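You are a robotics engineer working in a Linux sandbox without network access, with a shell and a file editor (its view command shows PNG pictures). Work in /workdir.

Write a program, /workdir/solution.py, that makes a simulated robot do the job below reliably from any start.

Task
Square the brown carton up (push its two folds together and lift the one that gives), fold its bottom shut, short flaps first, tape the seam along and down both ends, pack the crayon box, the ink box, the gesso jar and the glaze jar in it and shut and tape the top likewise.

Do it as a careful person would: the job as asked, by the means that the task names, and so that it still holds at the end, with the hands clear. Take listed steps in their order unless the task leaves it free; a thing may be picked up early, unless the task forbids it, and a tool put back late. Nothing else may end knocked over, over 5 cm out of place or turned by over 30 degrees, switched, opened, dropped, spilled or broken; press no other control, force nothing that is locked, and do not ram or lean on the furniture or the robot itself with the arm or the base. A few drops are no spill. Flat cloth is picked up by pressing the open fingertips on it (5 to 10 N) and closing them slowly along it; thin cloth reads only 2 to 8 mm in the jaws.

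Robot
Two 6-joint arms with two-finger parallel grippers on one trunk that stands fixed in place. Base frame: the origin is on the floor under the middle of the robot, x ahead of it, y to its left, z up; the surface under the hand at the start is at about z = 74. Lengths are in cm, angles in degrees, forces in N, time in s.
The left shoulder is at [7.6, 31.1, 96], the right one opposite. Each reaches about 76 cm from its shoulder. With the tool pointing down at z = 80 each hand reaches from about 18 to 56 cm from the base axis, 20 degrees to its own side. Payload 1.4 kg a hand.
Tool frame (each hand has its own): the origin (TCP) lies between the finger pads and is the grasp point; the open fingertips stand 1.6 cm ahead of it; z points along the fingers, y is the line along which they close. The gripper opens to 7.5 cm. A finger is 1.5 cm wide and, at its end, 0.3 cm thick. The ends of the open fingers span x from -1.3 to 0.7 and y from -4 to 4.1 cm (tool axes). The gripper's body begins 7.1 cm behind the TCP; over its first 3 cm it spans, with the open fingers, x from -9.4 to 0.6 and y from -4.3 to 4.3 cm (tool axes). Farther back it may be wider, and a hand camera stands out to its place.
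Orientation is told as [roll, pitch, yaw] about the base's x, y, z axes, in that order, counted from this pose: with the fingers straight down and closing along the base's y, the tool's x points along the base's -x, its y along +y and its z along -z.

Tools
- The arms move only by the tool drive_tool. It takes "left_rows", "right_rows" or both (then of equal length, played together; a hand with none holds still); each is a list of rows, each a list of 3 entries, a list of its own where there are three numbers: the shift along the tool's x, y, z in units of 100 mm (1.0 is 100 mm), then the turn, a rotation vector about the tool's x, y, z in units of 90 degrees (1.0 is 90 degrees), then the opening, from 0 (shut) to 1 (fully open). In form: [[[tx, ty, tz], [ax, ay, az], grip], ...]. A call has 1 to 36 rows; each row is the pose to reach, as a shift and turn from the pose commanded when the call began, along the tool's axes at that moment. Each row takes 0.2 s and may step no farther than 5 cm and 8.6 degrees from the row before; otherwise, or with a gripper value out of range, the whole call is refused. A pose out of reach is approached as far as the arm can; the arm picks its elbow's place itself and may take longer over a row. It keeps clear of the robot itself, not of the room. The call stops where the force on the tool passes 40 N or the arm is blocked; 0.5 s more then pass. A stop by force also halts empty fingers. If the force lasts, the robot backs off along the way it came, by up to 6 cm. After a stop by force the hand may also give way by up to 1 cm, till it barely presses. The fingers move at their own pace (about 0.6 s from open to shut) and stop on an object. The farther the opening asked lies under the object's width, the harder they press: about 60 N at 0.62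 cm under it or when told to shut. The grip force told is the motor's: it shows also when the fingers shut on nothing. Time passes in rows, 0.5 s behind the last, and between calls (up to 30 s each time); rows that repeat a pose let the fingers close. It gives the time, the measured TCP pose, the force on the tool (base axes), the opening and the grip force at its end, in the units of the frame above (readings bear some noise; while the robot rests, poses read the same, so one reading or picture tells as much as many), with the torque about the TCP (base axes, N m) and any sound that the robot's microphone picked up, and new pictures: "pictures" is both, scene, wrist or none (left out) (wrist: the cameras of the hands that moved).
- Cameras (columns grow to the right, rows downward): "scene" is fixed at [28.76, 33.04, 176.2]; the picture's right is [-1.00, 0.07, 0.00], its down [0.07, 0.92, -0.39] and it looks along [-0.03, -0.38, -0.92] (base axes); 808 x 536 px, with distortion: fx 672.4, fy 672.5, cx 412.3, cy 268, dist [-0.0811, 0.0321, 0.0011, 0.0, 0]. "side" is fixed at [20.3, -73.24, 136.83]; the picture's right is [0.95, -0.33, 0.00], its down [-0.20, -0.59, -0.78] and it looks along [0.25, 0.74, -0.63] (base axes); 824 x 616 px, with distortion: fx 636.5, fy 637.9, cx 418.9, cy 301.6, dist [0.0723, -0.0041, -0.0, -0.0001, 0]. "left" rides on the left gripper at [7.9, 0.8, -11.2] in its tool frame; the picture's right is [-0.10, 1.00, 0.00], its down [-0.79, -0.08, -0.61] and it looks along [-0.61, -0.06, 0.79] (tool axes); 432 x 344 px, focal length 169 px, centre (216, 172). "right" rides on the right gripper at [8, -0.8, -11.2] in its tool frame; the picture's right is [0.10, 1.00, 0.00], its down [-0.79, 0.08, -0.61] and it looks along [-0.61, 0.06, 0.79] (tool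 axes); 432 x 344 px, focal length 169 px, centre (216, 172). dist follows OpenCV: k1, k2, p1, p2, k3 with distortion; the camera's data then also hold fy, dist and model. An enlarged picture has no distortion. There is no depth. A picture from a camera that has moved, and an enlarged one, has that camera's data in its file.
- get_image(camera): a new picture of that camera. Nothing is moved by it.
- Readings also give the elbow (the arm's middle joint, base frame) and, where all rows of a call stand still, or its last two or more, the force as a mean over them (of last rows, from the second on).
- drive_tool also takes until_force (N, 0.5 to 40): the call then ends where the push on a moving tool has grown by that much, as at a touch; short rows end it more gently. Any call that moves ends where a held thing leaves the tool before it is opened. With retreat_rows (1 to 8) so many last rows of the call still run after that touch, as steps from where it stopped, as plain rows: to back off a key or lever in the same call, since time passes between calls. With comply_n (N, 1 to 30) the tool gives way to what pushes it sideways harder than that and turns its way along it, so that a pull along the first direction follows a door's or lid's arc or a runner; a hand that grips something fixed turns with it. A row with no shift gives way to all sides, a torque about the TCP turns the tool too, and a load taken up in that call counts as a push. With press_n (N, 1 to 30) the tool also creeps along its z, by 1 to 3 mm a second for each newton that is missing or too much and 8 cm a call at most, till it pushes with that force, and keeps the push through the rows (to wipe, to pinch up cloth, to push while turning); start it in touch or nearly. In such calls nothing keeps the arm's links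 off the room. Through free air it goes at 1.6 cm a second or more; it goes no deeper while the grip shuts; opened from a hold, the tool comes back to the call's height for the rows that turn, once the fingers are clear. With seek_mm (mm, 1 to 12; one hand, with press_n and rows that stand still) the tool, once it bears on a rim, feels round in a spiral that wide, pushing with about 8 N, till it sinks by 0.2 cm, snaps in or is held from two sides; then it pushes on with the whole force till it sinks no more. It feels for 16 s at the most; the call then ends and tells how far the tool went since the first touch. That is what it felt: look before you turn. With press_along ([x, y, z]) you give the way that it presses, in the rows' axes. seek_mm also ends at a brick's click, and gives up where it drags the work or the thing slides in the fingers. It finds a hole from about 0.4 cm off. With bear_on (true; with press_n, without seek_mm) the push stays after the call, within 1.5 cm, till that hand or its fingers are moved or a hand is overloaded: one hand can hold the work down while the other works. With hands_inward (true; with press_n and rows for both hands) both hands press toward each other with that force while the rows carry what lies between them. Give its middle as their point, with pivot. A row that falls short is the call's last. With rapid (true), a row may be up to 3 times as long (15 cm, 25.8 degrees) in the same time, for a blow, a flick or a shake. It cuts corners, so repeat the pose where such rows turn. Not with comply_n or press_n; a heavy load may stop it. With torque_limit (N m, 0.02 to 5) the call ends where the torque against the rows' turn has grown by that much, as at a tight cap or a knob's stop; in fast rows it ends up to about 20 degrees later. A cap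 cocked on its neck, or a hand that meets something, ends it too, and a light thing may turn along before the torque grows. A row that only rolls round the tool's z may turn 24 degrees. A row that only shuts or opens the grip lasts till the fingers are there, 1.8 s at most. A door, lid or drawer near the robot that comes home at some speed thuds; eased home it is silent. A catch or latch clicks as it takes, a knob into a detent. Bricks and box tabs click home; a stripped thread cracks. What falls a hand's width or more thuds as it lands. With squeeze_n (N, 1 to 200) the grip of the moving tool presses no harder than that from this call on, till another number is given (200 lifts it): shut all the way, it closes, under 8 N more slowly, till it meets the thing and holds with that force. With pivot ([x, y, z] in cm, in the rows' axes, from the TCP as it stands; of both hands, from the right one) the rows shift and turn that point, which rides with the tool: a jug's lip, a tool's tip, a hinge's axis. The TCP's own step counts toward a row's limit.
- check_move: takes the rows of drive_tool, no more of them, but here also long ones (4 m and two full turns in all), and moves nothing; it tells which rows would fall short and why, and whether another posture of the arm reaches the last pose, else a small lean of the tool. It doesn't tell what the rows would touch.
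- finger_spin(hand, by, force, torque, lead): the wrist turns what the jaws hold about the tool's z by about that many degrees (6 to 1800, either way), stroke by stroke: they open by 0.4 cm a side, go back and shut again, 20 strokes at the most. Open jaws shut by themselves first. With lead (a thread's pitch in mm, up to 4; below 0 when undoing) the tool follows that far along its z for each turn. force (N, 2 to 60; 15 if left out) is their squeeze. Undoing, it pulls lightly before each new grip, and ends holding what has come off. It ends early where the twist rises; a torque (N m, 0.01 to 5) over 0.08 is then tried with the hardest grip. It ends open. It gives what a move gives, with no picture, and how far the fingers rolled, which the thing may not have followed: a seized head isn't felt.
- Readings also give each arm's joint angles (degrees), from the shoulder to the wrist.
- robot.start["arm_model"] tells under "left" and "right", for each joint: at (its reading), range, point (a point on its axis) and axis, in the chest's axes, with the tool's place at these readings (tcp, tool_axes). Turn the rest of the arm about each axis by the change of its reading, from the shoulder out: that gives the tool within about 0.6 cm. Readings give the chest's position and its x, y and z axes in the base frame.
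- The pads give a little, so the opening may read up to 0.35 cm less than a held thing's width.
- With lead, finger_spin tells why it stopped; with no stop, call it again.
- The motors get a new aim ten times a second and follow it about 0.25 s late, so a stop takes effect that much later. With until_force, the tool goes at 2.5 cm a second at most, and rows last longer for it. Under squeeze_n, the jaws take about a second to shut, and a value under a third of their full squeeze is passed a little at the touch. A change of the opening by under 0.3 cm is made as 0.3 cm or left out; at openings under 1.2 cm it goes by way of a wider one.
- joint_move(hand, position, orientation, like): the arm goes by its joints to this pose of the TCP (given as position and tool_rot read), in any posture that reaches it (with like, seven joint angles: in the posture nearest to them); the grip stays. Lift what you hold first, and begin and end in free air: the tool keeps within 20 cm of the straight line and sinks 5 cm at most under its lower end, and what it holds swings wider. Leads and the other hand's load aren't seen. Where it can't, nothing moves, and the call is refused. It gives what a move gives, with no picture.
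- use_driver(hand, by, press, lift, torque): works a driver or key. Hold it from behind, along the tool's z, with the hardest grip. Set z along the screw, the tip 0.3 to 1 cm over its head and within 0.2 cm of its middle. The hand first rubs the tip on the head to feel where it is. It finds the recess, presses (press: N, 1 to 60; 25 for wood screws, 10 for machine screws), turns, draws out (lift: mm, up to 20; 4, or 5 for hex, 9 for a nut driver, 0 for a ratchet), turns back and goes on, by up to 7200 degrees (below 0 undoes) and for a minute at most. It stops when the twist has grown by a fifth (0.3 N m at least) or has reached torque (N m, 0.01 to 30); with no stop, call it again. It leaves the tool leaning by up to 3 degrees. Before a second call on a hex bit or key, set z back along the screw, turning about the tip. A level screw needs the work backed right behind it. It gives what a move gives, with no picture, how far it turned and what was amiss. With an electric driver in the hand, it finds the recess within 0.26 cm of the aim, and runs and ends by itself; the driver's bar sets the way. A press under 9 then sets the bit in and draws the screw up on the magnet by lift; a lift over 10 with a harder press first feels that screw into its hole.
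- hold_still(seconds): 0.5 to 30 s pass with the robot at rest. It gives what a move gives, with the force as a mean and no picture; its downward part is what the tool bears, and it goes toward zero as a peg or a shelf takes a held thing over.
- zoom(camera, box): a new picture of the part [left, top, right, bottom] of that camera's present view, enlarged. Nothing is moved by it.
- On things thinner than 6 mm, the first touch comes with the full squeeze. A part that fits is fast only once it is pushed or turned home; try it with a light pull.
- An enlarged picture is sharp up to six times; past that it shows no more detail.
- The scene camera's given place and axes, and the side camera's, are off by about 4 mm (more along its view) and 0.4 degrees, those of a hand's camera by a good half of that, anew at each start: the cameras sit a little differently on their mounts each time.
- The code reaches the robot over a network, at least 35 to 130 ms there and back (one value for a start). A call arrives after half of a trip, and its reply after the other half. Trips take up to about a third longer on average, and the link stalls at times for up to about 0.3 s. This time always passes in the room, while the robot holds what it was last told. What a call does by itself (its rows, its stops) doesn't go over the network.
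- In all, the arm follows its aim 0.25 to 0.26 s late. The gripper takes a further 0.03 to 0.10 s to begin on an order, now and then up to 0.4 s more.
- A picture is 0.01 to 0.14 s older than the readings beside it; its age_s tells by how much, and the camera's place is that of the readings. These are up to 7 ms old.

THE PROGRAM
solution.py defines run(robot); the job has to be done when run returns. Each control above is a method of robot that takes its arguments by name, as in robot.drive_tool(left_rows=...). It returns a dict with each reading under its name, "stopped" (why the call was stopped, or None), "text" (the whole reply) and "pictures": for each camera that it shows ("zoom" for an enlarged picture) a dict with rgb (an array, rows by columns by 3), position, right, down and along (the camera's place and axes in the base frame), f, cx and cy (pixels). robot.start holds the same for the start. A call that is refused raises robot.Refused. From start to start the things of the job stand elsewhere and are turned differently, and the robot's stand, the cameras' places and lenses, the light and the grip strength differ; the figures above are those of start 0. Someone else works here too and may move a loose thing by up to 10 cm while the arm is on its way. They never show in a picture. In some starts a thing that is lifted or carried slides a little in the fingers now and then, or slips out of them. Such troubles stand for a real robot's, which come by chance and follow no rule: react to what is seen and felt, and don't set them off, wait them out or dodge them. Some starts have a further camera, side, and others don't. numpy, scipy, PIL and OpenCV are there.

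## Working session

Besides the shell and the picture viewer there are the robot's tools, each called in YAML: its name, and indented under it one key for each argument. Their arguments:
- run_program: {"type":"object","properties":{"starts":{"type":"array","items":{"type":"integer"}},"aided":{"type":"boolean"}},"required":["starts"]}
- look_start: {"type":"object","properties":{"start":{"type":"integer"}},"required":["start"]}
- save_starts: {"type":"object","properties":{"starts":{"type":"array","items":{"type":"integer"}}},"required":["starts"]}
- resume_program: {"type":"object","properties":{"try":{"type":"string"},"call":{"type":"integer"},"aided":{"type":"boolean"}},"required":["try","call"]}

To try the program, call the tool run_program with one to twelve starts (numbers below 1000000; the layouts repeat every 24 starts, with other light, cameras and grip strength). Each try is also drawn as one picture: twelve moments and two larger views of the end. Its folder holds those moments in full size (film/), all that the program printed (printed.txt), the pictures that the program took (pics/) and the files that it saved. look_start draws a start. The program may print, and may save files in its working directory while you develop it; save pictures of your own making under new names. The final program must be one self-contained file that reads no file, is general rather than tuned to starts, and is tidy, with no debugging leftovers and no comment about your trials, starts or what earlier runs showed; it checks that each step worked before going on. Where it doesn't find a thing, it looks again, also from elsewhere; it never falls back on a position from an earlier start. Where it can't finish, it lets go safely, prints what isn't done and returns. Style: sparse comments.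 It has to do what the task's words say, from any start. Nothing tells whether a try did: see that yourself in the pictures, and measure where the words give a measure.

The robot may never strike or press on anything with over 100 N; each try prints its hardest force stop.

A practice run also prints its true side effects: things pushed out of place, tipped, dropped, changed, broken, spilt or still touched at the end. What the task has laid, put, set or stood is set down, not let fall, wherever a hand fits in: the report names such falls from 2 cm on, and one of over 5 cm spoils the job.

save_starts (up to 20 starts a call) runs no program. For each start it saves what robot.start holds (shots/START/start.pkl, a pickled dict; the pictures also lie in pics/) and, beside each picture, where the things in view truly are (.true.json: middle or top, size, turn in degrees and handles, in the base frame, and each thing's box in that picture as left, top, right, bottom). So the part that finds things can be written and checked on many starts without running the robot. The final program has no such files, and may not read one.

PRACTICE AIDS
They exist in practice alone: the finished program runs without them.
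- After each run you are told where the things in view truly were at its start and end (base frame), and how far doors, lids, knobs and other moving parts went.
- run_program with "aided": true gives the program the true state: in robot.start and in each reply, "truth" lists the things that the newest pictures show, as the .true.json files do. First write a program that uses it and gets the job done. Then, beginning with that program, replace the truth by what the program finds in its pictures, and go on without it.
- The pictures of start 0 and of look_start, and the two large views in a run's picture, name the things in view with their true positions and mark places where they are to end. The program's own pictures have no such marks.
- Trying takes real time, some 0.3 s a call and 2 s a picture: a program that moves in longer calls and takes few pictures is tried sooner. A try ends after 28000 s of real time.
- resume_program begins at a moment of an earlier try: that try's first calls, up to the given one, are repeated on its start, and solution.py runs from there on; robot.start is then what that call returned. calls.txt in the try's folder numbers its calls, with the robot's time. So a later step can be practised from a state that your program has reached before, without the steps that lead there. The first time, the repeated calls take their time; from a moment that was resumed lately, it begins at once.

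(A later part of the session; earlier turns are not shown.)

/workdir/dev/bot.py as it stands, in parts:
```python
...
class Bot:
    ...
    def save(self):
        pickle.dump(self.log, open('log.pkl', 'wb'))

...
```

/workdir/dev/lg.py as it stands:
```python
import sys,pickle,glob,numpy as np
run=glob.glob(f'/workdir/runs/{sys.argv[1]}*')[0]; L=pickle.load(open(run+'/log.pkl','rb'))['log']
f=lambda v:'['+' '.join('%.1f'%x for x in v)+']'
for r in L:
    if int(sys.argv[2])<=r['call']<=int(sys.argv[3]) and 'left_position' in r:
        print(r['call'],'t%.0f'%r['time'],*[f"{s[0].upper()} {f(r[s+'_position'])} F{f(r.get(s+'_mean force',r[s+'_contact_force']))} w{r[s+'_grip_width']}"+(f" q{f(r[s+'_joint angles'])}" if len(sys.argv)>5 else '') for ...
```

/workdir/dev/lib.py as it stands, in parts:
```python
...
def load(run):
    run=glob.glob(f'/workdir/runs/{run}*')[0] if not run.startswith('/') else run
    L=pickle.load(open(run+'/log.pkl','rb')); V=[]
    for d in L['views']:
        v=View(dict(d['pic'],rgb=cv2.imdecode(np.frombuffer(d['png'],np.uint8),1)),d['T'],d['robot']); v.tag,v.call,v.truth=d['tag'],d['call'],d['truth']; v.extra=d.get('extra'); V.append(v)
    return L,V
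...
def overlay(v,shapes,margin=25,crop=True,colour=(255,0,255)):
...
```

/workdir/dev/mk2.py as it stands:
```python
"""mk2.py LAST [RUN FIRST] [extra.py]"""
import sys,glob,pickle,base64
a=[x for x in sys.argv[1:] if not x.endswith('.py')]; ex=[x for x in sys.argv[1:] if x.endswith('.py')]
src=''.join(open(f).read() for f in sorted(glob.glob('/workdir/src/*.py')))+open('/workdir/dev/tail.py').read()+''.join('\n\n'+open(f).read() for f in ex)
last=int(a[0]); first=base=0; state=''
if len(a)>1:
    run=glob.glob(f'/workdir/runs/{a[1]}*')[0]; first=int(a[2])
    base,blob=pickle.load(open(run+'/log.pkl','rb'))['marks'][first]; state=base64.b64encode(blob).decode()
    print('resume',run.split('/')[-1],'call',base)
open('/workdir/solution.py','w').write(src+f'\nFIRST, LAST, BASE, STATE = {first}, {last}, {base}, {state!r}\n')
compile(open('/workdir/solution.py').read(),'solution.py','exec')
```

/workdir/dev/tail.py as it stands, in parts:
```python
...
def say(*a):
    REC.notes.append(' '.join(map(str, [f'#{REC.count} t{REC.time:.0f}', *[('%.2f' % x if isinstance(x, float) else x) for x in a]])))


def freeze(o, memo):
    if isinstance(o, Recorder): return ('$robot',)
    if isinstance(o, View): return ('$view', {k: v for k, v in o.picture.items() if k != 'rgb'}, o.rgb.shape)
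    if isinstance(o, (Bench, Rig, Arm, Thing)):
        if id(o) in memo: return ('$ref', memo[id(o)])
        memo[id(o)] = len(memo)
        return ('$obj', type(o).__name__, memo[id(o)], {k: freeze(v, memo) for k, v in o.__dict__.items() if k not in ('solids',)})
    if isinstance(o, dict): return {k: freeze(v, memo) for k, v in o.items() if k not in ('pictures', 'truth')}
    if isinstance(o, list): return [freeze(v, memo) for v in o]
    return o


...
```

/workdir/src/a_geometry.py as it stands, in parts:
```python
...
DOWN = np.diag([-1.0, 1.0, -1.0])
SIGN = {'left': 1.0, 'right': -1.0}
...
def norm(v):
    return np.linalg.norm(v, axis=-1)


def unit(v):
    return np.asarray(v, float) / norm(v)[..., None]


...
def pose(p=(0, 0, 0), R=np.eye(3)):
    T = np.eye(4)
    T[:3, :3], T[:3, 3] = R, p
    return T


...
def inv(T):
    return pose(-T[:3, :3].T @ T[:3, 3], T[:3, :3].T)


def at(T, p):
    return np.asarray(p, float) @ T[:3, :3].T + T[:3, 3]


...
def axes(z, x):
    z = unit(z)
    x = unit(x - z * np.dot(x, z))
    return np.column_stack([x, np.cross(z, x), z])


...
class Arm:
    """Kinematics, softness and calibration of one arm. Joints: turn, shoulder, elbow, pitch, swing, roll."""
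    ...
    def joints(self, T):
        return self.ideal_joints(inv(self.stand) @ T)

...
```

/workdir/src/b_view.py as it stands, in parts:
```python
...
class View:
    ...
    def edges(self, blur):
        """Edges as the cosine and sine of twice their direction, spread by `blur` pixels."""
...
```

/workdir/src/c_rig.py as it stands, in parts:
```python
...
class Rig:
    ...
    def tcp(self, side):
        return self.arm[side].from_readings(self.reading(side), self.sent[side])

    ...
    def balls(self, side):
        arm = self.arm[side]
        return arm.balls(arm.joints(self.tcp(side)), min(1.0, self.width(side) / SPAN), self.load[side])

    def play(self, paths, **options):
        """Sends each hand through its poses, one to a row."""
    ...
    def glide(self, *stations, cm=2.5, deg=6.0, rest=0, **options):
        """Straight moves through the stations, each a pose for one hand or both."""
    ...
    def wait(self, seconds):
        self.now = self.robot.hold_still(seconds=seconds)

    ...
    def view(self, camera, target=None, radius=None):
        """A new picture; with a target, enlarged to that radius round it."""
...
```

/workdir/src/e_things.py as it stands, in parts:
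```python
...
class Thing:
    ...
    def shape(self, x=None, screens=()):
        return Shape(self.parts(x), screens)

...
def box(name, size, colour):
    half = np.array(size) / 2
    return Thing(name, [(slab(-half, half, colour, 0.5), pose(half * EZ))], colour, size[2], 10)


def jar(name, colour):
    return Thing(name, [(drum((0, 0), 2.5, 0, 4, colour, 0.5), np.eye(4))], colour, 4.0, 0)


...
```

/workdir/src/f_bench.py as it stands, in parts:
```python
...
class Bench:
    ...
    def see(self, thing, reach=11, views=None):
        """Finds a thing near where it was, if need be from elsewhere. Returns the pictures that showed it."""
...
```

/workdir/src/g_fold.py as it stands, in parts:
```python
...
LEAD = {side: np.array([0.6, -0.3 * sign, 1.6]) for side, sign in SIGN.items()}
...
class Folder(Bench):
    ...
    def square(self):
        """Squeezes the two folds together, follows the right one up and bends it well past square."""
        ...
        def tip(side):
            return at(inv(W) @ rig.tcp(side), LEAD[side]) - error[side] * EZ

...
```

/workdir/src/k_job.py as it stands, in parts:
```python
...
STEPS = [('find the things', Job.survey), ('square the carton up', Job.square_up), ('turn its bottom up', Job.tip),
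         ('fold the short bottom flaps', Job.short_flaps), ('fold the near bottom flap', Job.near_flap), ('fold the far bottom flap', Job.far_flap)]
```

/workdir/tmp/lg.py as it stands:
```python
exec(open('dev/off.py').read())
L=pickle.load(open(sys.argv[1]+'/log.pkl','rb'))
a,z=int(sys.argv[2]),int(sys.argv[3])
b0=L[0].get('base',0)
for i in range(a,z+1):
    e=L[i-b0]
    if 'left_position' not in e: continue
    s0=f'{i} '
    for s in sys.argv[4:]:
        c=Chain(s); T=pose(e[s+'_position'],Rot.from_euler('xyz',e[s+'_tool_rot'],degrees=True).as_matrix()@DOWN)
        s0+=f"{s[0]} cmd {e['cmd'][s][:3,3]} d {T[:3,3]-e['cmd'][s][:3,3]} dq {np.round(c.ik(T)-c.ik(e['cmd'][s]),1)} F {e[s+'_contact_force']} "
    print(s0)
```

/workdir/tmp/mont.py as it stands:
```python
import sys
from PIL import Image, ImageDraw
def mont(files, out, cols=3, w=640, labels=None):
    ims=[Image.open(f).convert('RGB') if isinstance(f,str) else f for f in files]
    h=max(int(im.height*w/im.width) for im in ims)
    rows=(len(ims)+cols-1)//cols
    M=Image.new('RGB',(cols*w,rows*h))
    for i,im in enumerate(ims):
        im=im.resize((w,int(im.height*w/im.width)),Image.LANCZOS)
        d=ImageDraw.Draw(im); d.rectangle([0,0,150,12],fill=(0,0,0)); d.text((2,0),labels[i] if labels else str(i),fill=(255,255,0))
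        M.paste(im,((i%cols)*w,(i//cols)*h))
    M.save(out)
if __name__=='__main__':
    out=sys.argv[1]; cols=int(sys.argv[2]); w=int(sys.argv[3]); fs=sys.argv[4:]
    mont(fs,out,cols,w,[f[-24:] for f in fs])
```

```bash
cd /workdir && for s in 25 26; do grep 'see carton' runs/047_start$s/notes.txt | cut -c1-250 | sed 's/axis.*age/age/' | head -14; echo; done; python3 dev/lg.py 047_start25 68 72 r;python3 dev/lg.py 047_start25 92 96 r; python3 dev/lg.py 047_start28 87 91 r
cat > dev/h_step.py <<'E'
def stepwise(job, every=3):
    """Plays long paths in pieces, with the truth after each."""
    rig = job.rig; play = rig.play
    def play2(paths, **o):
        n = max(map(len, paths.values()))
        if n <= every or len(paths) < 2: return play(paths, **o)
        paths = {s: p + p[-1:] * (n - len(p)) for s, p in paths.items()}
        for i in range(0, n, every):
            play({s: p[i:i + every] for s, p in paths.items()}, **o)
            rig.view('scene', job.carton.shape().middle, 25)
            T = REC.truth
            try:
                c = lambda n: np.array(T[n]['centre'])
                z = -np.array(T['left wall']['axis']); y = unit(c('left wall') - c('right wall')); K = pose((c('left wall') + c('right wall')) / 2, axes(z, np.cross(y, z)))
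                say('  step', i, *[at(inv(K) @ rig.tcp(s), LEAD[s]) for s in SIGN], K[:3, 3], 'y', y, T['left wall']['now'], *[np.array(rig.now[s + '_contact_force']) for s in SIGN], REC.count - T['right wall']['call'])
            except KeyError as e: say(e)
    rig.play = play2
E
cat > tmp/h1.py <<'E'
def tipdbg(job):
    stepwise(job, 3); job.tip()
STEPS[2] = ('tip', tipdbg)
E
sed -i "s/if k not in ('solids',)})/if k not in ('solids', 'play')})/" dev/tail.py
python3 dev/mk2.py 2 047_start28 2 dev/h_step.py tmp/h1.py
```

```text
#55 t106   see carton [ 43.5  -16.2    8.25  73.9    1.6    0.     0.     0.     0.  ] q 0.57 3 true [ 43.65 -16.3   74.65] age 0 corner 2.00 yaw -82.00 tilt 0 {}
#77 t156   see carton [ 42.75 -14.08   0.    73.9   76.8    0.     0.     0.     0.  ] q 0.50 3 true [ 43.25 -14.5   82.3 ] age 0 corner 81.30 yaw -90.00 tilt 0 {}
#82 t191   see carton [ 43.2  -13.98  -0.45  73.9   76.8    0.     0.     0.     0.  ] q 0.48 3 true [ 43.25 -14.5   82.3 ] age 0 corner 81.30 yaw -90.00 tilt 0 {}
#101 t232   see carton [ 42.9  -13.36  -1.5   73.9   90.8    0.     0.     0.     0.  ] q 0.52 3 true [ 43.3 -13.2  82.4] age 0 corner 88.00 yaw -91.00 tilt 0 {}
#106 t268   see carton [ 42.9  -13.31  -1.5   73.9   90.8    0.     0.     0.     0.  ] q 0.49 3 true [ 43.3 -13.2  82.4] age 0 corner 88.00 yaw -91.00 tilt 0 {}
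#116 t290   see carton [ 43.2 -12.    0.6  73.9  94.    0.    0.    0.    0. ] q 0.54 3 true [ 43.4 -11.9  87.1] age 0 corner 85.60 yaw -90.00 tilt 90 {}
#121 t302   see carton [ 43.2 -11.7   0.6  73.9  94.    0.    0.    0.    0. ] q 0.52 3 true [ 43.4 -11.9  87.1] age 0 corner 85.60 yaw -90.00 tilt 90 {}
#128 t322   see carton [ 43.35 -11.55  -0.6   73.9   91.8    0.     2.     0.    66.  ] q 0.56 3 true [ 43.75 -11.7   87.1 ] age 0 corner 87.70 yaw -90.00 tilt 90 {'left bottom': 64, 'right bottom': 66}
#133 t336   see carton [ 43.5  -11.55  -0.45  73.9   92.2    0.     2.     0.    66.  ] q 0.44 3 true [ 43.75 -11.7   87.1 ] age 0 corner 87.70 yaw -90.00 tilt 90 {'left bottom': 64, 'right bottom': 66}
#140 t354   see carton [ 43.4  -11.55  -0.3   73.9   92.4    0.    90.     0.    66.  ] q 0.54 3 true [ 43.75 -11.7   87.1 ] age 0 corner 87.70 yaw -90.00 tilt 90 {'left bottom': 66, 'right bottom': 70}
#145 t370   see carton [ 43.1  -11.55  -2.55  73.9   91.6    0.    90.     0.    66.  ] q 0.38 3 true [ 43.75 -11.7   87.1 ] age 0 corner 87.70 yaw -90.00 tilt 90 {'left bottom': 66, 'right bottom': 70}
#160 t404   see carton [ 43.5 -11.7  -1.2  73.9  92.8  -2.   90.   14.   66. ] q 0.47 3 true [ 43.9  -11.85  87.1 ] age 0 corner 88.50 yaw -92.00 tilt 90 {'left bottom': 87, 'front bottom': 39, 'right bottom': 84}
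#165 t420   see carton [ 43.65 -11.7   -2.25  73.9   91.8   -2.    90.    14.    66.  ] q 0.42 3 true [ 43.9  -11.85  87.1 ] age 0 corner 88.50 yaw -92.00 tilt 90 {'left bottom': 87, 'front bottom': 39, 'right bottom': 84}
#176 t438   see carton [ 43.65 -13.4   -1.05  73.9   89.    -2.    90.    14.    66.  ] q 0.45 3 true [ 44.2 -13.4  87.1] age 0 corner 88.50 yaw -91.00 tilt 90 {'left bottom': 87, 'front bottom': 39, 'right bottom': 84}

#55 t108   see carton [ 46.2  -19.35  11.25  73.55  -1.2    0.     0.     0.     0.  ] q 0.37 3 true [ 46.4  -19.45  74.65] age 0 corner 2.00 yaw -80.00 tilt 0 {}
#75 t156   see carton [ 47.35 -18.48  -0.45  73.55  82.4    0.     0.     0.     0.  ] q 0.55 3 true [ 47.85 -18.4   82.3 ] age 0 corner 82.20 yaw -91.00 tilt 0 {}
#80 t194   see carton [ 47.3  -18.48  -0.45  73.55  82.2    0.     0.     0.     0.  ] q 0.53 3 true [ 47.85 -18.4   82.3 ] age 0 corner 82.20 yaw -91.00 tilt 0 {}
#90 t218   see carton [ 48.1  -11.7    2.7   73.55  99.4    0.     0.     0.     0.  ] q 0.52 3 true [ 48.45 -11.6   87.1 ] age 0 corner 81.10 yaw -87.00 tilt 90 {}
#95 t230   see carton [ 48.15 -11.7    2.7   73.55  98.8    0.     0.     0.     0.  ] q 0.49 3 true [ 48.45 -11.6   87.1 ] age 0 corner 81.10 yaw -87.00 tilt 90 {}
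#102 t250   see carton [ 49.7  -11.     8.85  73.55  93.     0.    66.     0.   -14.  ] q 0.44 3 true [ 50.1 -10.9  87.1] age 0 corner 87.30 yaw -82.00 tilt 90 {'left bottom': 62, 'right bottom': 67}
#107 t267   see carton [ 49.7  -11.     8.55  73.55  92.4    0.    66.     0.   -14.  ] q 0.42 3 true [ 50.1 -10.9  87.1] age 0 corner 87.30 yaw -82.00 tilt 90 {'left bottom': 62, 'right bottom': 67}
#114 t286   see carton [ 49.85 -10.9    8.7   73.55  92.6    0.    70.     0.    74.  ] q 0.45 3 true [ 50.25 -10.85  87.1 ] age 0 corner 87.60 yaw -82.00 tilt 90 {'left bottom': 65, 'right bottom': 70}
#119 t303   see carton [ 49.8  -10.95   9.15  73.55  92.6    0.    70.     0.    74.  ] q 0.37 3 true [ 50.25 -10.85  87.1 ] age 0 corner 87.60 yaw -82.00 tilt 90 {'left bottom': 65, 'right bottom': 70}
#134 t337   see carton [ 50.2  -10.6    8.85  73.55  91.6   -2.    70.    38.    74.  ] q 0.44 3 true [ 50.55 -10.5   87.1 ] age 0 corner 88.70 yaw -81.00 tilt 90 {'left bottom': 87, 'front bottom': 38, 'right bottom': 84}
#138 t348   see carton [ 50.1  -10.6    8.85  73.55  91.2   -2.    70.    38.    74.  ] q 0.43 3 true [ 50.55 -10.5   87.1 ] age 0 corner 88.70 yaw -81.00 tilt 90 {'left bottom': 87, 'front bottom': 38, 'right bottom': 84}
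#150 t375   see carton [ 48.4  -14.7   44.85  73.55  94.2   42.    70.    38.    74.  ] q 0.35 3 true [ 48.65 -14.05  87.1 ] age 0 corner 89.40 yaw -45.00 tilt 90 {'left bottom': 86, 'front bottom': 35, 'back bottom': 41, 'right botto

68 t132 R [45.0 -35.5 87.6] F[0.0 -5.8 3.4] w0.0  
69 t138 R [45.2 -20.6 91.0] F[0.5 -0.2 4.4] w0.0  
70 t141 R [45.1 -20.6 91.0] F[-0.4 -0.5 3.1] w0.0  
71 t145 R [44.7 -14.8 86.5] F[-0.7 -2.0 3.8] w0.0  
72 t150 R [45.2 -31.4 92.8] F[-2.4 0.8 -1.2] w0.0  
92 t209 R [42.5 -26.7 91.5] F[-0.7 0.7 0.0] w0.0  
93 t214 R [42.8 -19.8 90.7] F[-1.6 -1.6 1.0] w0.0  
94 t217 R [42.8 -19.8 90.7] F[-2.1 -0.8 0.4] w0.0  
95 t222 R [42.8 -13.5 86.9] F[-1.9 -3.8 10.2] w0.0  
96 t226 R [43.2 -30.1 92.9] F[-1.7 0.4 -0.2] w0.0  
87 t199 R [48.0 -34.2 88.1] F[1.5 -5.3 2.8] w0.0  
88 t205 R [48.1 -18.9 91.8] F[1.0 0.2 3.7] w0.0  
89 t207 R [48.1 -18.9 91.8] F[0.6 -0.6 3.1] w0.0  
90 t212 R [47.7 -11.8 87.9] F[-0.7 -1.0 8.0] w0.0  
91 t216 R [48.2 -30.1 93.4] F[1.5 -0.1 0.0] w0.0  
resume 047_start28 call 96
```

resume_program:
  try: "047_start28"
  call: 96
  aided: true

```text
start 28: the program ran to its end; ended at 271 s after 54 calls; force stops 0; side effects: none; picture: runs/048_start28/film.png
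truly, at the start (base frame, cm): brown carton middle [51.3, -4.3, 74.2], turned -87.0 degrees; crayon box middle [54.2, 19.1, 75.2], turned -78.0 degrees; brown carton inside top [46.9, -4.6, 82.3], turned -87.0 degrees; ink box middle [70.0, 18.2, 75.8], turned -54.0 degrees; gesso jar middle [43.4, 14.7, 76.0], turned 145.0 degrees; glaze jar middle [42.1, 23.8, 76.0], turned -56.0 degrees; brown carton front bottom flap middle [42.2, -4.8, 74.2], turned to 0.0 degrees (shut 90.0, open 0.0); brown carton left bottom flap middle [42.4, -1.8, 74.8], turned to 0.0 degrees (shut 90.0, open 0.0); brown carton back bottom flap middle [43.1, -20.8, 75.1], turned to 0.0 degrees (shut 90.0, open 0.0); brown carton left wall middle [51.2, -1.3, 74.8], turned to 2.0 degrees (shut 90.0, open 0.0); brown carton back wall middle [52.2, -20.3, 75.1], turned to 178.0 degrees (shut 90.0, open 0.0); brown carton left top flap middle [59.9, -0.8, 74.8], turned to 0.0 degrees (shut 90.0, open 0.0); brown carton front top flap middle [60.5, -3.8, 74.2], turned to 0.0 degrees (shut 90.0, open 0.0); brown carton back top flap middle [61.3, -19.8, 75.1], turned to 0.0 degrees (shut 90.0, open 0.0)
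truly, at the end (base frame, cm): brown carton middle [37.4, -10.2, 87.1], turned -71.0 degrees; crayon box middle [54.2, 19.1, 75.2], turned -78.0 degrees; brown carton inside top [45.1, -7.5, 91.6], turned -71.0 degrees; ink box middle [70.0, 18.2, 75.8], turned -54.0 degrees; gesso jar middle [43.4, 14.7, 76.0], turned 145.0 degrees; glaze jar middle [42.1, 23.8, 76.0], turned -56.0 degrees; brown carton left bottom flap middle [42.0, -0.5, 95.9], turned to 0.0 degrees (shut 90.0, open 0.0); brown carton left wall middle [42.0, -0.5, 87.1], turned to 64.3 degrees (shut 90.0, open 0.0); brown carton front bottom flap middle [37.4, -10.2, 96.3], turned to 0.1 degrees (shut 90.0, open 0.0); brown carton right bottom flap middle [49.0, -21.6, 95.9], turned to 0.0 degrees (shut 90.0, open 0.0); brown carton left top flap middle [42.0, -0.5, 78.4], turned to 0.0 degrees (shut 90.0, open 0.0); brown carton right wall middle [49.0, -21.6, 87.1], turned to 64.3 degrees (shut 90.0, open 0.0); brown carton front top flap middle [37.5, -10.1, 78.0], turned to 1.2 degrees (shut 90.0, open 0.0); brown carton right top flap middle [49.0, -21.6, 78.4], turned to -0.0 degrees (shut 90.0, open 0.0); brown carton back bottom flap middle [53.6, -11.9, 96.3], turned to 0.0 degrees (shut 90.0, open 0.0); brown carton back wall middle [53.6, -11.9, 87.1], turned to 115.7 degrees (shut 90.0, open 0.0)
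truly, parts that move: brown carton front bottom flap turns from 90 (shut) to 0 (open) degrees: 0 at the start, 0 to 0.1 on the way, 0.1 at the end; brown carton left bottom flap turns from 90 (shut) to 0 (open) degrees: 0 at the start, 0 to 0 on the way, 0 at the end; brown carton back bottom flap turns from 90 (shut) to 0 (open) degrees: 0 at the start, 0 to 0 on the way, 0 at the end; brown carton left wall turns from 90 (shut) to 0 (open) degrees: 2 at the start, 2 to 135 on the way, 64.3 at the end; brown carton back wall turns from 90 (shut) to 0 (open) degrees: 178 at the start, 45 to 178 on the way, 115.7 at the end; brown carton left top flap turns from 90 (shut) to 0 (open) degrees: 0 at the start, 0 to 0 on the way, 0 at the end; brown carton front top flap turns from 90 (shut) to 0 (open) degrees: 0 at the start, 0 to 1.2 on the way, 1.2 at the end; brown carton back top flap turns from 90 (shut) to 0 (open) degrees: 0 at the start, 0 to 0 on the way, 0 at the end
ok 150 270 95
```

```bash
cd /workdir && ls runs | tail -1; cut -c1-220 runs/048*/notes.txt
```

```text
048_start28
#96 t222 == 2 tip
#101 t228   see carton [ 47.8  -13.7    0.45  73.7   82.     0.     0.     0.     0.  ] q 0.51 3 true [ 48.25 -13.4   82.3 ] axis [-1.   -0.02  0.  ] age 0 corner 81.50 yaw -89.00 tilt 0 {}
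#103 t232   step 0 [-1.   13.98 -4.58] [ -1.1  -14.55  -4.77] [ 48.25 -13.4   82.3 ] y [-0.02  1.    0.  ] 81.50 [ 0.  -0.3  0.5] [-0.6  0.1  1.4] 0
#105 t233   step 3 [ 0.25 13.68 -4.53] [  0.21 -14.17  -4.6 ] [ 48.25 -13.4   82.3 ] y [-0.02  1.    0.  ] 81.50 [-0.7  0.6  1.1] [-1.2 -0.2  1. ] 0
#107 t234   step 0 [ 0.08 12.25 -4.49] [  0.37 -12.64  -4.67] [ 48.25 -13.4   82.3 ] y [-0.02  1.    0.  ] 81.50 [-0.7  0.   0.2] [-0.2  0.   0.5] 0
#109 t236   step 3 [-0.03 10.75 -4.71] [  0.35 -11.78  -4.79] [ 48.25 -13.2   82.3 ] y [-0.01  1.    0.  ] 81.50 [-0.1  2.3 -0.1] [ 0.5 -1.4 -1.5] 0
#111 t237   step 6 [-0.05 10.73 -4.59] [  0.46 -11.69  -4.78] [ 48.25 -13.25  82.3 ] y [-0.  1.  0.] 81.40 [-0.5  7.  -1.4] [ 0.5 -7.3 -1. ] 0
#113 t238   step 9 [-0.02 10.75 -4.59] [  0.47 -11.69  -4.79] [ 48.25 -13.25  82.3 ] y [-0.  1.  0.] 81.40 [-0.1  7.5  0. ] [ 1.  -6.7  0.2] 0
#115 t239   step 0 [ 0.02 10.77 -4.54] [  0.5  -11.67  -4.54] [ 48.05 -13.05  84.4 ] y [-0.    1.   -0.02] 81.40 [1.4 5.9 1.6] [ 1.3 -6.5 -0.7] 0
#117 t240   step 3 [-0.01 10.8  -4.36] [  0.58 -11.66  -4.45] [ 47.85 -12.9   86.15] y [-0.    1.   -0.02] 81.40 [ 0.1  6.5 -1.6] [ 0.4 -5.8 -1.6] 0
#119 t242   step 6 [-0.09 10.84 -4.27] [  0.64 -11.62  -4.31] [ 47.9  -12.75  87.5 ] y [-0.01  1.   -0.03] 81.30 [ 0.7  6.1 -1. ] [-0.6 -6.4 -1.4] 0
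#121 t243   step 9 [-0.09 10.8  -4.23] [  0.58 -11.66  -3.97] [ 47.75 -12.55  88.7 ] y [-0.01  1.   -0.03] 81.10 [-2.   6.5 -1.5] [-1.  -5.9 -0.4] 0
#123 t244   step 12 [-0.19 10.87 -4.11] [  0.71 -11.63  -3.83] [ 47.7  -12.45  89.5 ] y [-0.03  1.   -0.04] 80.80 [-0.7  7.5  0.2] [ 0.  -7.1 -0.8] 0
#125 t245   step 15 [-0.26 10.85 -3.94] [  0.59 -11.59  -3.71] [ 47.45 -12.35  89.95] y [-0.03  1.   -0.04] 80.30 [-0.1  6.2 -1.2] [ 1.5 -7.7 -0.1] 0
#127 t246   step 18 [-0.49 10.82 -3.79] [  0.57 -11.61  -3.33] [ 46.85 -12.2   90.15] y [-0.04  1.   -0.05] 79.50 [-3.2  6.   0. ] [-0.9 -4.9 -0.1] 0
#129 t248   step 21 [-0.64 10.75 -3.71] [  0.51 -11.57  -3.26] [ 47.1  -12.05  90.2 ] y [-0.04  1.   -0.04] 79.20 [-2.9  7.2 -1.6] [-1.2 -6.5 -1.1] 0
#131 t249   step 24 [-0.59 10.76 -3.81] [  0.56 -11.6   -3.14] [ 47.4  -11.85  89.7 ] y [-0.05  1.   -0.04] 79.10 [-2.4  6.1 -0.7] [-1.2 -5.7 -0.2] 0
#133 t250   step 27 [-0.67 10.79 -3.87] [  0.6  -11.58  -3.35] [ 48.   -11.75  88.9 ] y [-0.06  1.   -0.04] 78.70 [-1.   5.6 -1. ] [-2.9 -4.9 -0.3] 0
#135 t252   step 30 [-5.2   9.08 -2.35] [  0.69 -11.64  -3.52] [ 46.1  -11.05  88.65] y [-0.29  0.96 -0.  ] 69.90 [-2.1  1.3 -0.4] [-0.8 -1.2  0.1] 0
#137 t253   step 0 [-5.28  8.4  -4.52] [  1.21 -11.26  -4.44] [ 45.5  -11.05  87.1 ] y [-0.31  0.95  0.  ] 64.30 [-3.7  0.3 -0.9] [-1.2 -0.3  0. ] 0
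#139 t254   step 3 [-5.46  9.13 -3.96] [  1.42 -12.46  -3.89] [ 45.5  -11.05  87.1 ] y [-0.31  0.95  0.  ] 64.30 [ 1.9 -0.5  0.3] [-1.3  0.   0. ] 0
#145 t260   poor fit carton [43.8  -9.2  10.65 73.7  87.6   0.    0.    0.    0.  ] 0.25
#145 t260   poor fit carton [ 44.1  -11.4   10.65  73.7  100.8    0.     0.     0.     0.  ] 0.27
#145 t260   poor fit carton [ 44.1  -11.4   10.65  73.7  100.8    0.     0.     0.     0.  ] 0.27
#150 t271   see carton [ 45.2  -11.45  16.05  73.7  106.4    0.     0.     0.     0.  ] q 0.35 3 true [ 45.5  -11.05  87.1 ] axis [0. 0. 1.] age 0 corner 64.30 yaw -71.00 tilt 90 {}
```

```bash
cd /workdir && cat > tmp/h1.py <<'E'
def extra(job):
    pass
def sq(job):
    rig = job.rig; glide = rig.glide
    def g2(*st, **k):
        glide(*st, **k)
        if k.get('rest') == 5:
            for i in range(3):
                rig.view('scene', job.carton.shape().middle, 25); say('hold', REC.truth['left wall']['now'], rig.now['right_contact_force']); rig.wait(4)
    rig.glide = g2
    job.square()
    for i in range(4):
        rig.view('scene', job.carton.shape().middle, 25); say('rest', REC.truth['left wall']['now']); rig.wait(10)
    del rig.glide
STEPS[1] = ('sq', sq)
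E
python3 dev/mk2.py 1 047_start24 1 tmp/h1.py
```

```text
resume 047_start24 call 50
```

resume_program:
  try: "047_start24"
  call: 50
  aided: true

```text
start 24: the program ran to its end; ended at 183 s after 32 calls; force stops 0; side effects: none; picture: runs/049_start24/film.png
truly, at the start (base frame, cm): brown carton middle [36.8, -9.0, 74.2], turned -101.0 degrees; crayon box middle [38.8, 12.9, 75.2], turned -56.0 degrees; brown carton inside top [32.4, -8.2, 82.3], turned -101.0 degrees; ink box middle [49.2, 12.9, 75.8], turned -81.0 degrees; gesso jar middle [27.9, 9.6, 76.0], turned -103.0 degrees; glaze jar middle [28.5, 17.4, 76.0], turned -85.0 degrees; brown carton front bottom flap middle [27.8, -7.3, 74.2], turned to 0.0 degrees (shut 90.0, open 0.0); brown carton left bottom flap middle [28.7, -4.4, 74.8], turned to 0.0 degrees (shut 90.0, open 0.0); brown carton left wall middle [37.3, -6.0, 74.8], turned to 2.0 degrees (shut 90.0, open 0.0); brown carton back bottom flap middle [24.9, -23.0, 75.1], turned to 0.0 degrees (shut 90.0, open 0.0); brown carton back wall middle [33.8, -24.7, 75.1], turned to 178.0 degrees (shut 90.0, open 0.0); brown carton left top flap middle [45.9, -7.6, 74.8], turned to 0.0 degrees (shut 90.0, open 0.0); brown carton front top flap middle [45.8, -10.7, 74.2], turned to 0.0 degrees (shut 90.0, open 0.0); brown carton back top flap middle [42.8, -26.4, 75.1], turned to 0.0 degrees (shut 90.0, open 0.0); leaflet middle [64.1, -16.5, 87.3], turned -90.0 degrees; red tape gun middle [47.3, -46.8, 76.9], turned -4.0 degrees
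truly, at the end (base frame, cm): brown carton middle [36.6, -14.8, 74.2], turned -90.0 degrees; crayon box middle [38.8, 12.9, 75.2], turned -56.0 degrees; brown carton inside top [32.1, -14.9, 82.3], turned -90.0 degrees; ink box middle [49.2, 12.9, 75.8], turned -81.0 degrees; gesso jar middle [27.9, 9.6, 76.0], turned -103.0 degrees; glaze jar middle [28.5, 17.4, 76.0], turned -85.0 degrees; brown carton left wall middle [36.5, -3.2, 82.3], turned to 92.9 degrees (shut 90.0, open 0.0); brown carton right wall middle [36.7, -25.6, 82.4], turned to 92.9 degrees (shut 90.0, open 0.0); brown carton left top flap middle [45.3, -3.2, 82.3], turned to -0.0 degrees (shut 90.0, open 0.0); brown carton right top flap middle [45.4, -25.5, 82.3], turned to 0.0 degrees (shut 90.0, open 0.0); brown carton left bottom flap middle [27.8, -3.3, 82.3], turned to -0.0 degrees (shut 90.0, open 0.0); brown carton right bottom flap middle [27.9, -25.7, 82.3], turned to 0.0 degrees (shut 90.0, open 0.0); brown carton back wall middle [36.6, -14.0, 90.5], turned to 87.1 degrees (shut 90.0, open 0.0); brown carton back top flap middle [45.7, -13.9, 90.5], turned to 0.0 degrees (shut 90.0, open 0.0); brown carton back bottom flap middle [27.5, -14.1, 90.5], turned to 0.0 degrees (shut 90.0, open 0.0); red tape gun middle [47.3, -46.8, 76.9], turned -4.0 degrees
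truly, parts that move: brown carton front bottom flap turns from 90 (shut) to 0 (open) degrees: 0 at the start, 0 to 0.2 on the way, 0.2 at the end; brown carton left bottom flap turns from 90 (shut) to 0 (open) degrees: 0 at the start, 0 to 0 on the way, -0 at the end; brown carton left wall turns from 90 (shut) to 0 (open) degrees: 2 at the start, 2 to 135 on the way, 92.9 at the end; brown carton back bottom flap turns from 90 (shut) to 0 (open) degrees: 0 at the start, 0 to 0 on the way, 0 at the end; brown carton back wall turns from 90 (shut) to 0 (open) degrees: 178 at the start, 45 to 178 on the way, 87.1 at the end; brown carton left top flap turns from 90 (shut) to 0 (open) degrees: 0 at the start, 0 to 0 on the way, -0 at the end; brown carton front top flap turns from 90 (shut) to 0 (open) degrees: 0 at the start, 0 to 0.1 on the way, 0.1 at the end; brown carton back top flap turns from 90 (shut) to 0 (open) degrees: 0 at the start, 0 to 0 on the way, 0 at the end
ok 82 183 105
```

```bash
cd /workdir && cut -c1-220 runs/049*/notes.txt | tail -12
```

```text
#57 t95    . touch {'left': -0.25, 'right': -0.11} [-1.9, 2.2, 9.0] [-4.1, -4.0, 14.9]
#58 t96    . touch {'left': -0.24, 'right': -0.12} [-1.7, 4.5, 9.1] [-3.1, -2.3, 13.1]
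#61 t98    . settled [2.   0.62 0.43] [  1.97 -38.55   1.16] {'left': array([ 0.04, -0.04, -0.1 ]), 'right': array([-0.1 ,  0.07,  0.03])}
#62 t100    . touching [ 2.18 -0.27  0.34] [  2.04 -37.79   0.92]
#63 t107    . slack -0.38
#68 t122 hold 135.00 [-1.8, -1.4, 8.6]
#70 t127 hold 135.00 [-2.2, -1.0, 9.0]
#72 t131 hold 135.00 [-1.7, -1.2, 8.8]
#75 t141 rest 92.90
#77 t151 rest 92.90
#79 t162 rest 92.90
#81 t173 rest 92.90
```

```bash
cd /workdir && cat > dev/ov.py <<'E'
"""ov.py RUN CALL [true flaps F R N L]: the views of the see() that ended at that call, with the fitted carton."""
exec(open('/workdir/dev/lib.py').read())
L,V=load(sys.argv[1]); ims=[]
for call in map(int,sys.argv[2].split(',')):
    s=[m for m in L['marks']['seen'] if m[0]==call][-1]
    t={'carton':Carton,'tape gun':tape_gun}.get(s[1],lambda:{b.name:b for b in [box('crayon box', (10.5, 5.0, 2.4), 'blue'), box('ink box', (9.5, 4.5, 3.6), 'red'),jar('gesso jar', 'white'), jar('glaze jar', 'yellow')]}[s[1]])()
    t.x=s[2].copy()
    if s[1]=='carton': t.lying,t.lower=s[3],s[4]
    for v in V:
        if v.call in s[5]:
            sh=t.shape()
            if 'raw' in sys.argv: sh.edges=np.array([sh.edges.min(0),sh.edges.max(0)]); sh.visible=lambda P,e:np.ones(len(P),bool); im=Image.fromarray(v.rgb).resize((640,480))
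            else: im=overlay(v,[sh])
            ims.append(im.resize((480,360)))
W=Image.new('RGB',(480*3,360*((len(ims)+2)//3)))
for i,im in enumerate(ims): W.paste(im,(480*(i%3),360*(i//3)))
W.save('/workdir/tmp/ov.png')
E
python3 dev/ov.py 047_start25 128,160,77 raw
```

```text
(no output)
```

View /workdir/tmp/ov.png

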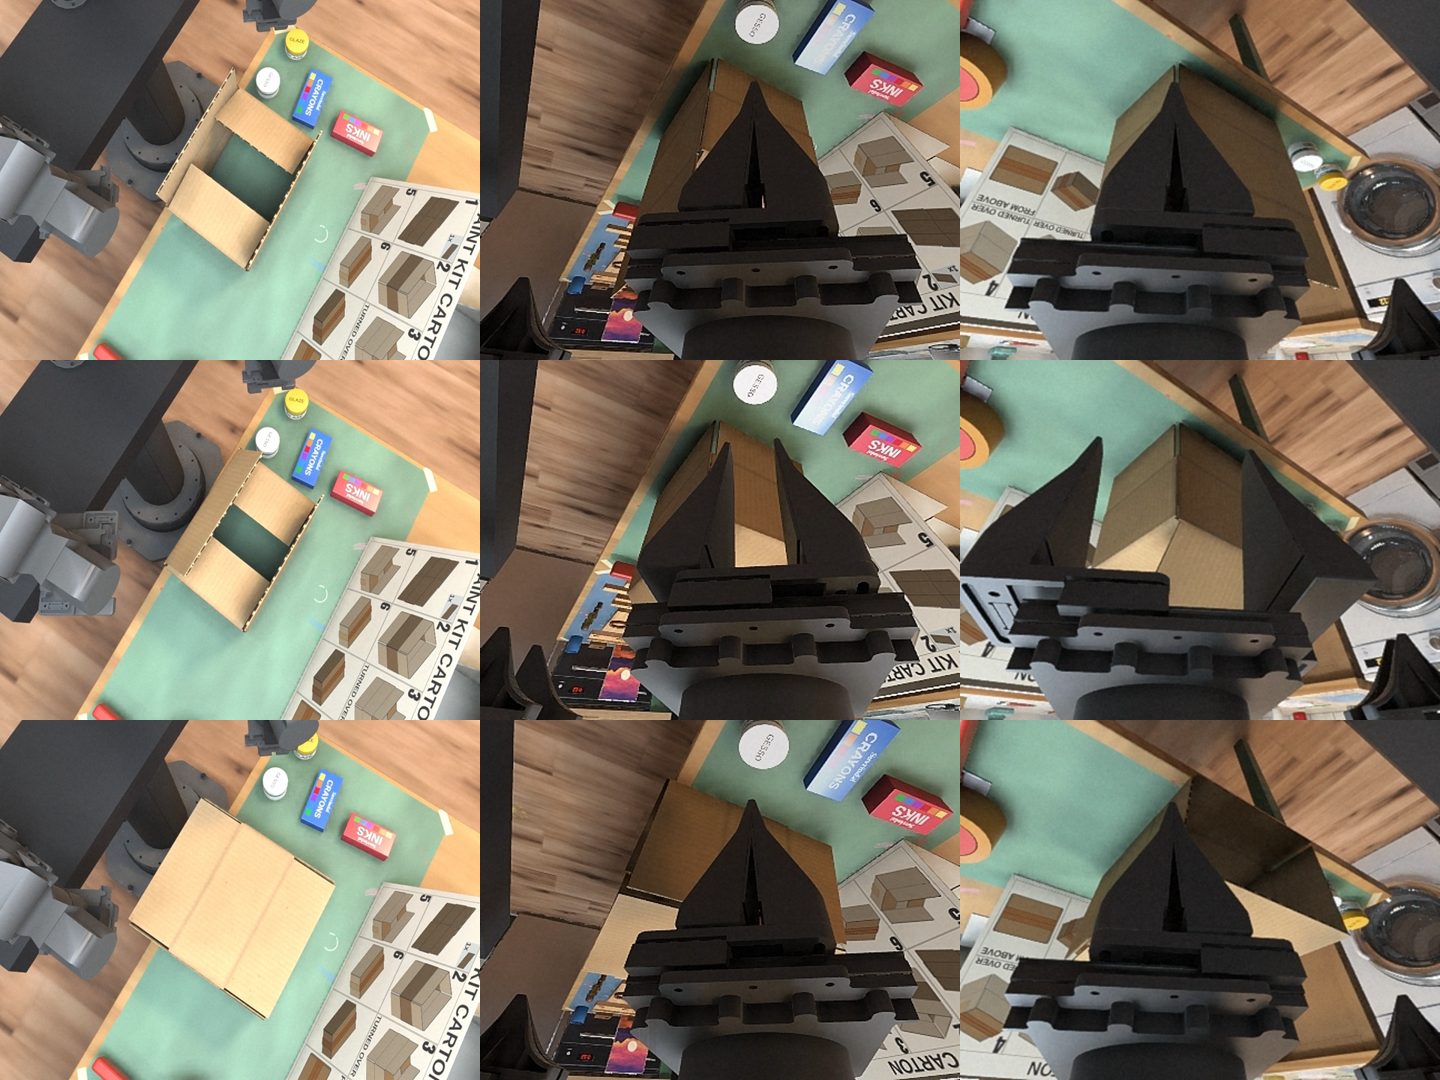

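```bash
cd /workdir && python3 - <<'E'
import pickle
L=pickle.load(open('runs/047_start24/log.pkl','rb'))['log']
for r in L[-2:]: print(r['call'], r['text'][:1100]); print()
E
cat src/d_calibrate.py | head -60
```

```text
109 time: 263.2
left_position: [19.08, -0.67, 99.13]
left_tool_rot: [-3.7, -8.6, -14.7]
left_contact_force: [0.7, -0.2, -0.3]
left_torque: [-0.03, 0.01, 0.03]
left_grip_width: 0.0
left_grasp_force: 46.0
left_joint angles: [63.3, 11.9, 0.0, 88.0, 71.6, 94.0, 48.0]
left_elbow: [9.39, 23.31, 121.79]
right_position: [24.7, -30.86, 98.48]
right_tool_rot: [-1.7, -4.6, 29.9]
right_contact_force: [0.3, -0.6, -1.0]
right_torque: [0.01, -0.01, -0.01]
right_grip_width: 0.0
right_grasp_force: 41.0
right_joint angles: [3.0, -14.7, 0.0, 115.6, 74.2, 89.4, -26.8]
right_elbow: [1.32, -30.18, 121.5]
left joints allow a turn about the tool's z of: [170.0, -70.0]
chest position: [0.0, 0.01, 95.99]
chest axes: [[1.0, 0.0, 0.0], [0.0, 1.0, 0.0], [0.0, 0.0, 1.0]]

110 time: 265.0
left_position: [19.08, -0.67, 99.13]
left_tool_rot: [-3.7, -8.6, -14.7]
left_contact_force: [-0.3, -0.6, 0.6]
left_torque: [-0.02, 0.0, -0.02]
left_grip_width: 0.0
left_grasp_force: 45.9
left_joint angles: [63.3, 12.0, 0.0, 88.0, 71.6, 94.0, 48.0]
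left_elbow: [9.39, 23.31, 121.79]
right_position: [20.27, -19.72, 98.45]
right_tool_rot: [-7.8, -16.3, 4.8]
right_contact_force: [0.8, 0.5, 0.6]
right_torque: [0.01, -0.05, 0.02]
right_grip_width: 0.0
right_grasp_force: 40.2
right_joint angles: [42.4, -21.4, 0.0, 120.1, 73.1, 106.1, 37.5]
right_elbow: [0.41, -35.1, 120.61]
right hand out of reach, approached as far as the arm can: row 6 (row 6: the arm would meet the other arm; short by 1.6 cm and 5.0 degrees)
right joints allow a turn about the tool's z of: [80.0, 0.0]
chest position: [0.0, 0.01, 95.99]
chest axes: [[1.0, 0.0, 0.0], [0.0, 1.0, 0.0], [0.0, 0.0, 1.0]]

# ---------------------------------------------------------------- calibration

# Varied postures from which the hand cameras see the table.
POSTURES = {
    'left': [(30, 11, 105, 45, 108, 15), (36, 4, 101, 42, 96, -29), (5, -9, 109, 66, 56, -72), (15, 14, 88, 45, 58, -93),
             (17, 17, 113, 34, 64, -88), (-7, -7, 147, 24, 37, -106), (73, 22, 83, 48, 117, -78), (69, 8, 86, 67, 101, -106),
             (18, 24, 76, 59, 52, 42), (1, 24, 68, 62, 57, 66), (45, 30, 94, 30, 77, 73)],
    'right': [(8, 18, 113, 59, 118, 16), (-34, 4, 136, 6, 65, 33), (-18, 12, 125, -4, 83, 11), (-47, -17, 114, 72, 44, -13),
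              (0, -25, 137, 23, 86, 55), (15, 7, 78, 70, 112, 106), (37, 51, 51, 69, 124, 93), (7, 13, 123, -5, 95, 104),
              (30, 44, 54, 65, 84, -36), (35, 38, 82, 45, 83, -80), (-12, 0, 96, 56, 49, -81)]}
# Expected errors: joint offsets, camera mount and stand of each arm, then the scene camera.
ARM_SPREAD = [1.5, 1.5, 1.5, 3, 3, 4] + [0.15] * 6 + [0.6, 0.6, 0.3, 0.3, 0.3, 0.01]
SPREAD = np.array(ARM_SPREAD * 2 + [0.3, 0.3, 0.5, 0.25, 0.25, 0.25])
OWN_FINGERS = np.array([(0.5, 0.41), (0.61, 0.62), (0.72, 0.7), (0.72, 0.84), (0.65, 1), (0.35, 1), (0.29, 0.84), (0.29, 0.68), (0.39, 0.62)])


def features(view, on_hand):
    mask = np.full(view.rgb.shape[:2], 255, np.uint8)
    if on_hand:
        cv2.fillPoly(mask, [(OWN_FINGERS * view.size).astype(np.int32)], 0)
    keys, marks = cv2.SIFT_create(contrastThreshold=0.02).detectAndCompute(cv2.cvtColor(view.rgb, cv2.COLOR_RGB2GRAY), mask)
    if len(keys) < 2:
        return np.zeros((2, 3)), np.zeros((2, 128)), np.zeros(2)
    sizes = np.degrees([key.size / view.K[0, 0] for key in keys])
    return view.rays(np.array([key.pt for key in keys]) - 0.25), np.sqrt(marks / marks.sum(1, keepdims=True)), sizes


def matches(shots):
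    """For each feature seen twice: both pictures, both rays and the noise to expect."""
    found, pairs = [features(view, camera in SIGN) for camera, view in shots], []
    for i, j in product(range(len(shots)), repeat=2):
        if j < i and norm(shots[i][1].eye - shots[j][1].eye) > 4:
            (rays_i, marks_i, sizes_i), (rays_j, marks_j, sizes_j) = found[i], found[j]
            likeness = marks_i @ marks_j.T
            best = likeness.argmax(1)
            second, first = np.sqrt(np.maximum(2 - 2 * np.partition(likeness, -2)[:, -2:], 0)).T
            good = np.flatnonzero((first < 0.75 * second) & (likeness.argmax(0)[best] == np.arange(len(best))))
            if len(good) >= 6:
                pairs.append((np.full(len(good), i), np.full(len(good), j), rays_i[good], rays_j[best[good]],
                              0.06 + 0.02 * np.maximum(sizes_i[good], sizes_j[best[good]])))
    if not pairs:
        raise Trouble('the cameras have nothing in common to calibrate by')
    return [np.concatenate(column) for column in zip(*pairs)]


def miss(A, B, rays_a, rays_b):
    """By what angle each pair of rays fails to meet."""
    a, b = np.einsum('nij,nj->ni', A[:, :3, :3], rays_a), np.einsum('nij,nj->ni', B[:, :3, :3], rays_b)
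    across = unit(B[:, :3, 3] - A[:, :3, 3])
    na, nb = np.cross(across, a), np.cross(across, b)
    return np.degrees((na * b).sum(1) / np.sqrt(norm(na) ** 2 + norm(nb) ** 2 + 1e-3))


def adjust(cameras, pairs):
    """The errors under which most rays meet, and how many do. `cameras` gives the pictures' poses for given errors."""
    x, step = np.zeros(len(SPREAD)), 1e-3
    C = cameras(x)
    near = abs(miss(C[pairs[0]], C[pairs[1]], pairs[2], pairs[3])) < 9
    i, j, rays_i, rays_j, noise = (column[near] for column in pairs)
    nudges, rows = [nudge(d * step) for d in np.eye(6)], np.arange(len(i))
```

```bash
cd /workdir && cat > tmp/t1.py <<'E'
exec(open('/workdir/dev/lib.py').read())
import re
for f in sorted(glob.glob('runs/*/log.pkl')):
    try: L=pickle.load(open(f,'rb'))
    except Exception as e: continue
    log=L['log'] if isinstance(L,dict) and 'log' in L else L
    for r in log:
        if isinstance(r,dict) and 'would meet' in r.get('text',''):
            B={}
            for s in SIGN:
                a=Arm(s); q=np.array(r[s+'_joint angles'])[[0,1,3,4,5,6]]
                T=pose(r[s+'_position'],Rotation.from_euler('xyz',r[s+'_tool_rot'],degrees=True).as_matrix()@DOWN)
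                B[s]=a.balls(a.joints(T),r[s+'_grip_width']/7.5)
            D=norm(B['left'][:,None,:3]-B['right'][None,:,:3])-B['left'][:,None,3]-B['right'][None,:,3]
            i,j=np.unravel_index(D.argmin(),D.shape)
            print(f,r.get('call'),'%.1f'%D.min(),i,j,re.search(r'would meet[^;]*',r['text']).group(0))
E
python3 tmp/t1.py
```

```text
runs/036_start11/log.pkl None 39.3 25 33 would meet the robot's body
runs/036_start11/log.pkl None 39.3 25 33 would meet the robot's body
runs/036_start4/log.pkl None 38.9 25 33 would meet the robot's body
runs/047_start24/log.pkl 110 7.4 14 15 would meet the other arm
```

```bash
cd /workdir && python3 - <<'E'
import pickle,numpy as np
for k in range(24):
    s=pickle.load(open(f'shots/{k}/start.pkl','rb')); p=s['pictures']
    print(k,np.round(p['scene']['position']),int(p['scene']['f']),np.round(p['side']['position']) if 'side' in p else '',end=' | ' if k%2==0 else '\n')
E
python3 - <<'E'
import pickle,numpy as np
L=pickle.load(open('/workdir/tmp/layouts.pkl','rb'))
for k,v in L.items(): print(k,v['front'],{n[:4]:np.round(x[:3]).astype(int).tolist() for n,x in v['x'].items()})
E
```

```text
0 [ 29.  33. 176.] 672 [ 20. -73. 137.] | 1 [ 60.  -7. 171.] 517 [ -17. -103.  204.]
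2 [ 27.   0. 174.] 519 [  9. -95. 169.] | 3 [ 49. -22. 174.] 496 [ 21.  72. 132.]
4 [ 27.  -2. 180.] 580 [ 18.  60. 161.] | 5 [ 15.  19. 181.] 542 [ 86.  16. 166.]
6 [ 61.   8. 175.] 573 [  5. -69. 137.] | 7 [ 62. -19. 172.] 465 [  2. -97. 171.]
8 [ 23.  27. 177.] 611 [ 22. -77. 140.] | 9 [ 11.  22. 176.] 538 [ 99.  -5. 160.]
10 [ 69.   0. 209.] 672 [  5. -65. 137.] | 11 [ 62.  -5. 181.] 525 [ 12.  55. 160.]
12 [ 13.   9. 171.] 475 [103.  -6. 146.] | 13 [ 66. -10. 171.] 507 [   7. -110.  149.]
14 [ 12.   7. 168.] 535 [127. -26. 173.] | 15 [ 57.   8. 178.] 591 [ -5.  77. 136.]
16 [ 18.  38. 177.] 579 [ 25. -55. 152.] | 17 [ 45. -22. 175.] 497 [  6. -75. 186.]
18 [ 66.  -8. 173.] 475 [ -31. -122.  170.] | 19 [ 68.   4. 216.] 672 [-13. -94. 165.]
20 [ 51.  -4. 173.] 485 [ 21. -59. 149.] | 21 [ 66.   1. 182.] 632 [  5.  48. 159.]
22 [ 54.   9. 174.] 584 [ -46. -138.  224.] | 23 [ 16.  14. 179.] 583 [  2. -95. 163.]
0 23.0 {'cart': [34, -17, -11], 'tape': [50, -46, -4], 'leaf': [54, -17, 0], 'cray': [38, 13, 124], 'ink ': [48, 13, 99], 'gess': [27, 9, 0], 'glaz': [28, 17, 0]}
1 33.0 {'cart': [43, -16, 8], 'tape': [53, -46, -4], 'leaf': [64, -16, 0], 'cray': [46, 11, -83], 'ink ': [57, 10, -174], 'gess': [37, 8, 0], 'glaz': [38, 19, 0]}
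2 38.0 {'cart': [46, -20, 10], 'tape': [60, -46, 4], 'leaf': [69, -17, 0], 'cray': [56, 13, 94], 'ink ': [65, 11, 52], 'gess': [46, 8, 0], 'glaz': [40, 17, 0]}
3 33.0 {'cart': [48, -12, 0], 'tape': [54, -40, 0], 'leaf': [64, -12, 0], 'cray': [48, 18, 93], 'ink ': [63, 19, -76], 'gess': [33, 16, 0], 'glaz': [37, 24, 0]}
4 38.0 {'cart': [52, -13, 3], 'tape': [68, -41, -3], 'leaf': [69, -12, 0], 'cray': [54, 19, -77], 'ink ': [70, 18, -54], 'gess': [43, 14, 0], 'glaz': [42, 24, 0]}
5 28.0 {'cart': [43, -21, -5], 'tape': [48, -48, -2], 'leaf': [58, -16, -2], 'cray': [39, 12, 96], 'ink ': [53, 8, 84], 'gess': [31, 13, 0], 'glaz': [49, 18, 0]}
6 32.0 {'cart': [44, -16, -5], 'tape': [55, -42, -4], 'leaf': [63, -12, 0], 'cray': [53, 15, 70], 'ink ': [63, 21, -108], 'gess': [39, 10, 0], 'glaz': [39, 23, 0]}
7 27.0 {'cart': [42, -21, 0], 'tape': [49, -50, 0], 'leaf': [58, -21, 0], 'cray': [42, 8, 93], 'ink ': [58, 7, -138], 'gess': [33, 4, 0], 'glaz': [29, 12, 0]}
8 38.0 {'cart': [54, -27, 0], 'tape': [59, -55, 0], 'leaf': [69, -26, 0], 'cray': [53, 2, -87], 'ink ': [65, 1, 126], 'gess': [45, -1, 0], 'glaz': [45, 10, 0]}
9 34.0 {'cart': [51, -15, -2], 'tape': [56, -41, 2], 'leaf': [65, -11, 0], 'cray': [49, 15, -64], 'ink ': [63, 20, 154], 'gess': [36, 10, 0], 'glaz': [37, 22, 0]}
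10 34.0 {'cart': [49, -12, 0], 'tape': [55, -40, 0], 'leaf': [65, -12, 0], 'cray': [48, 22, 75], 'ink ': [64, 22, 146], 'gess': [61, 11, 0], 'glaz': [40, 24, 0]}
11 34.0 {'cart': [39, -21, 0], 'tape': [63, -51, -5], 'leaf': [64, -21, 0], 'cray': [49, 7, -94], 'ink ': [60, 11, 156], 'gess': [39, 6, 0], 'glaz': [39, 14, 0]}
```

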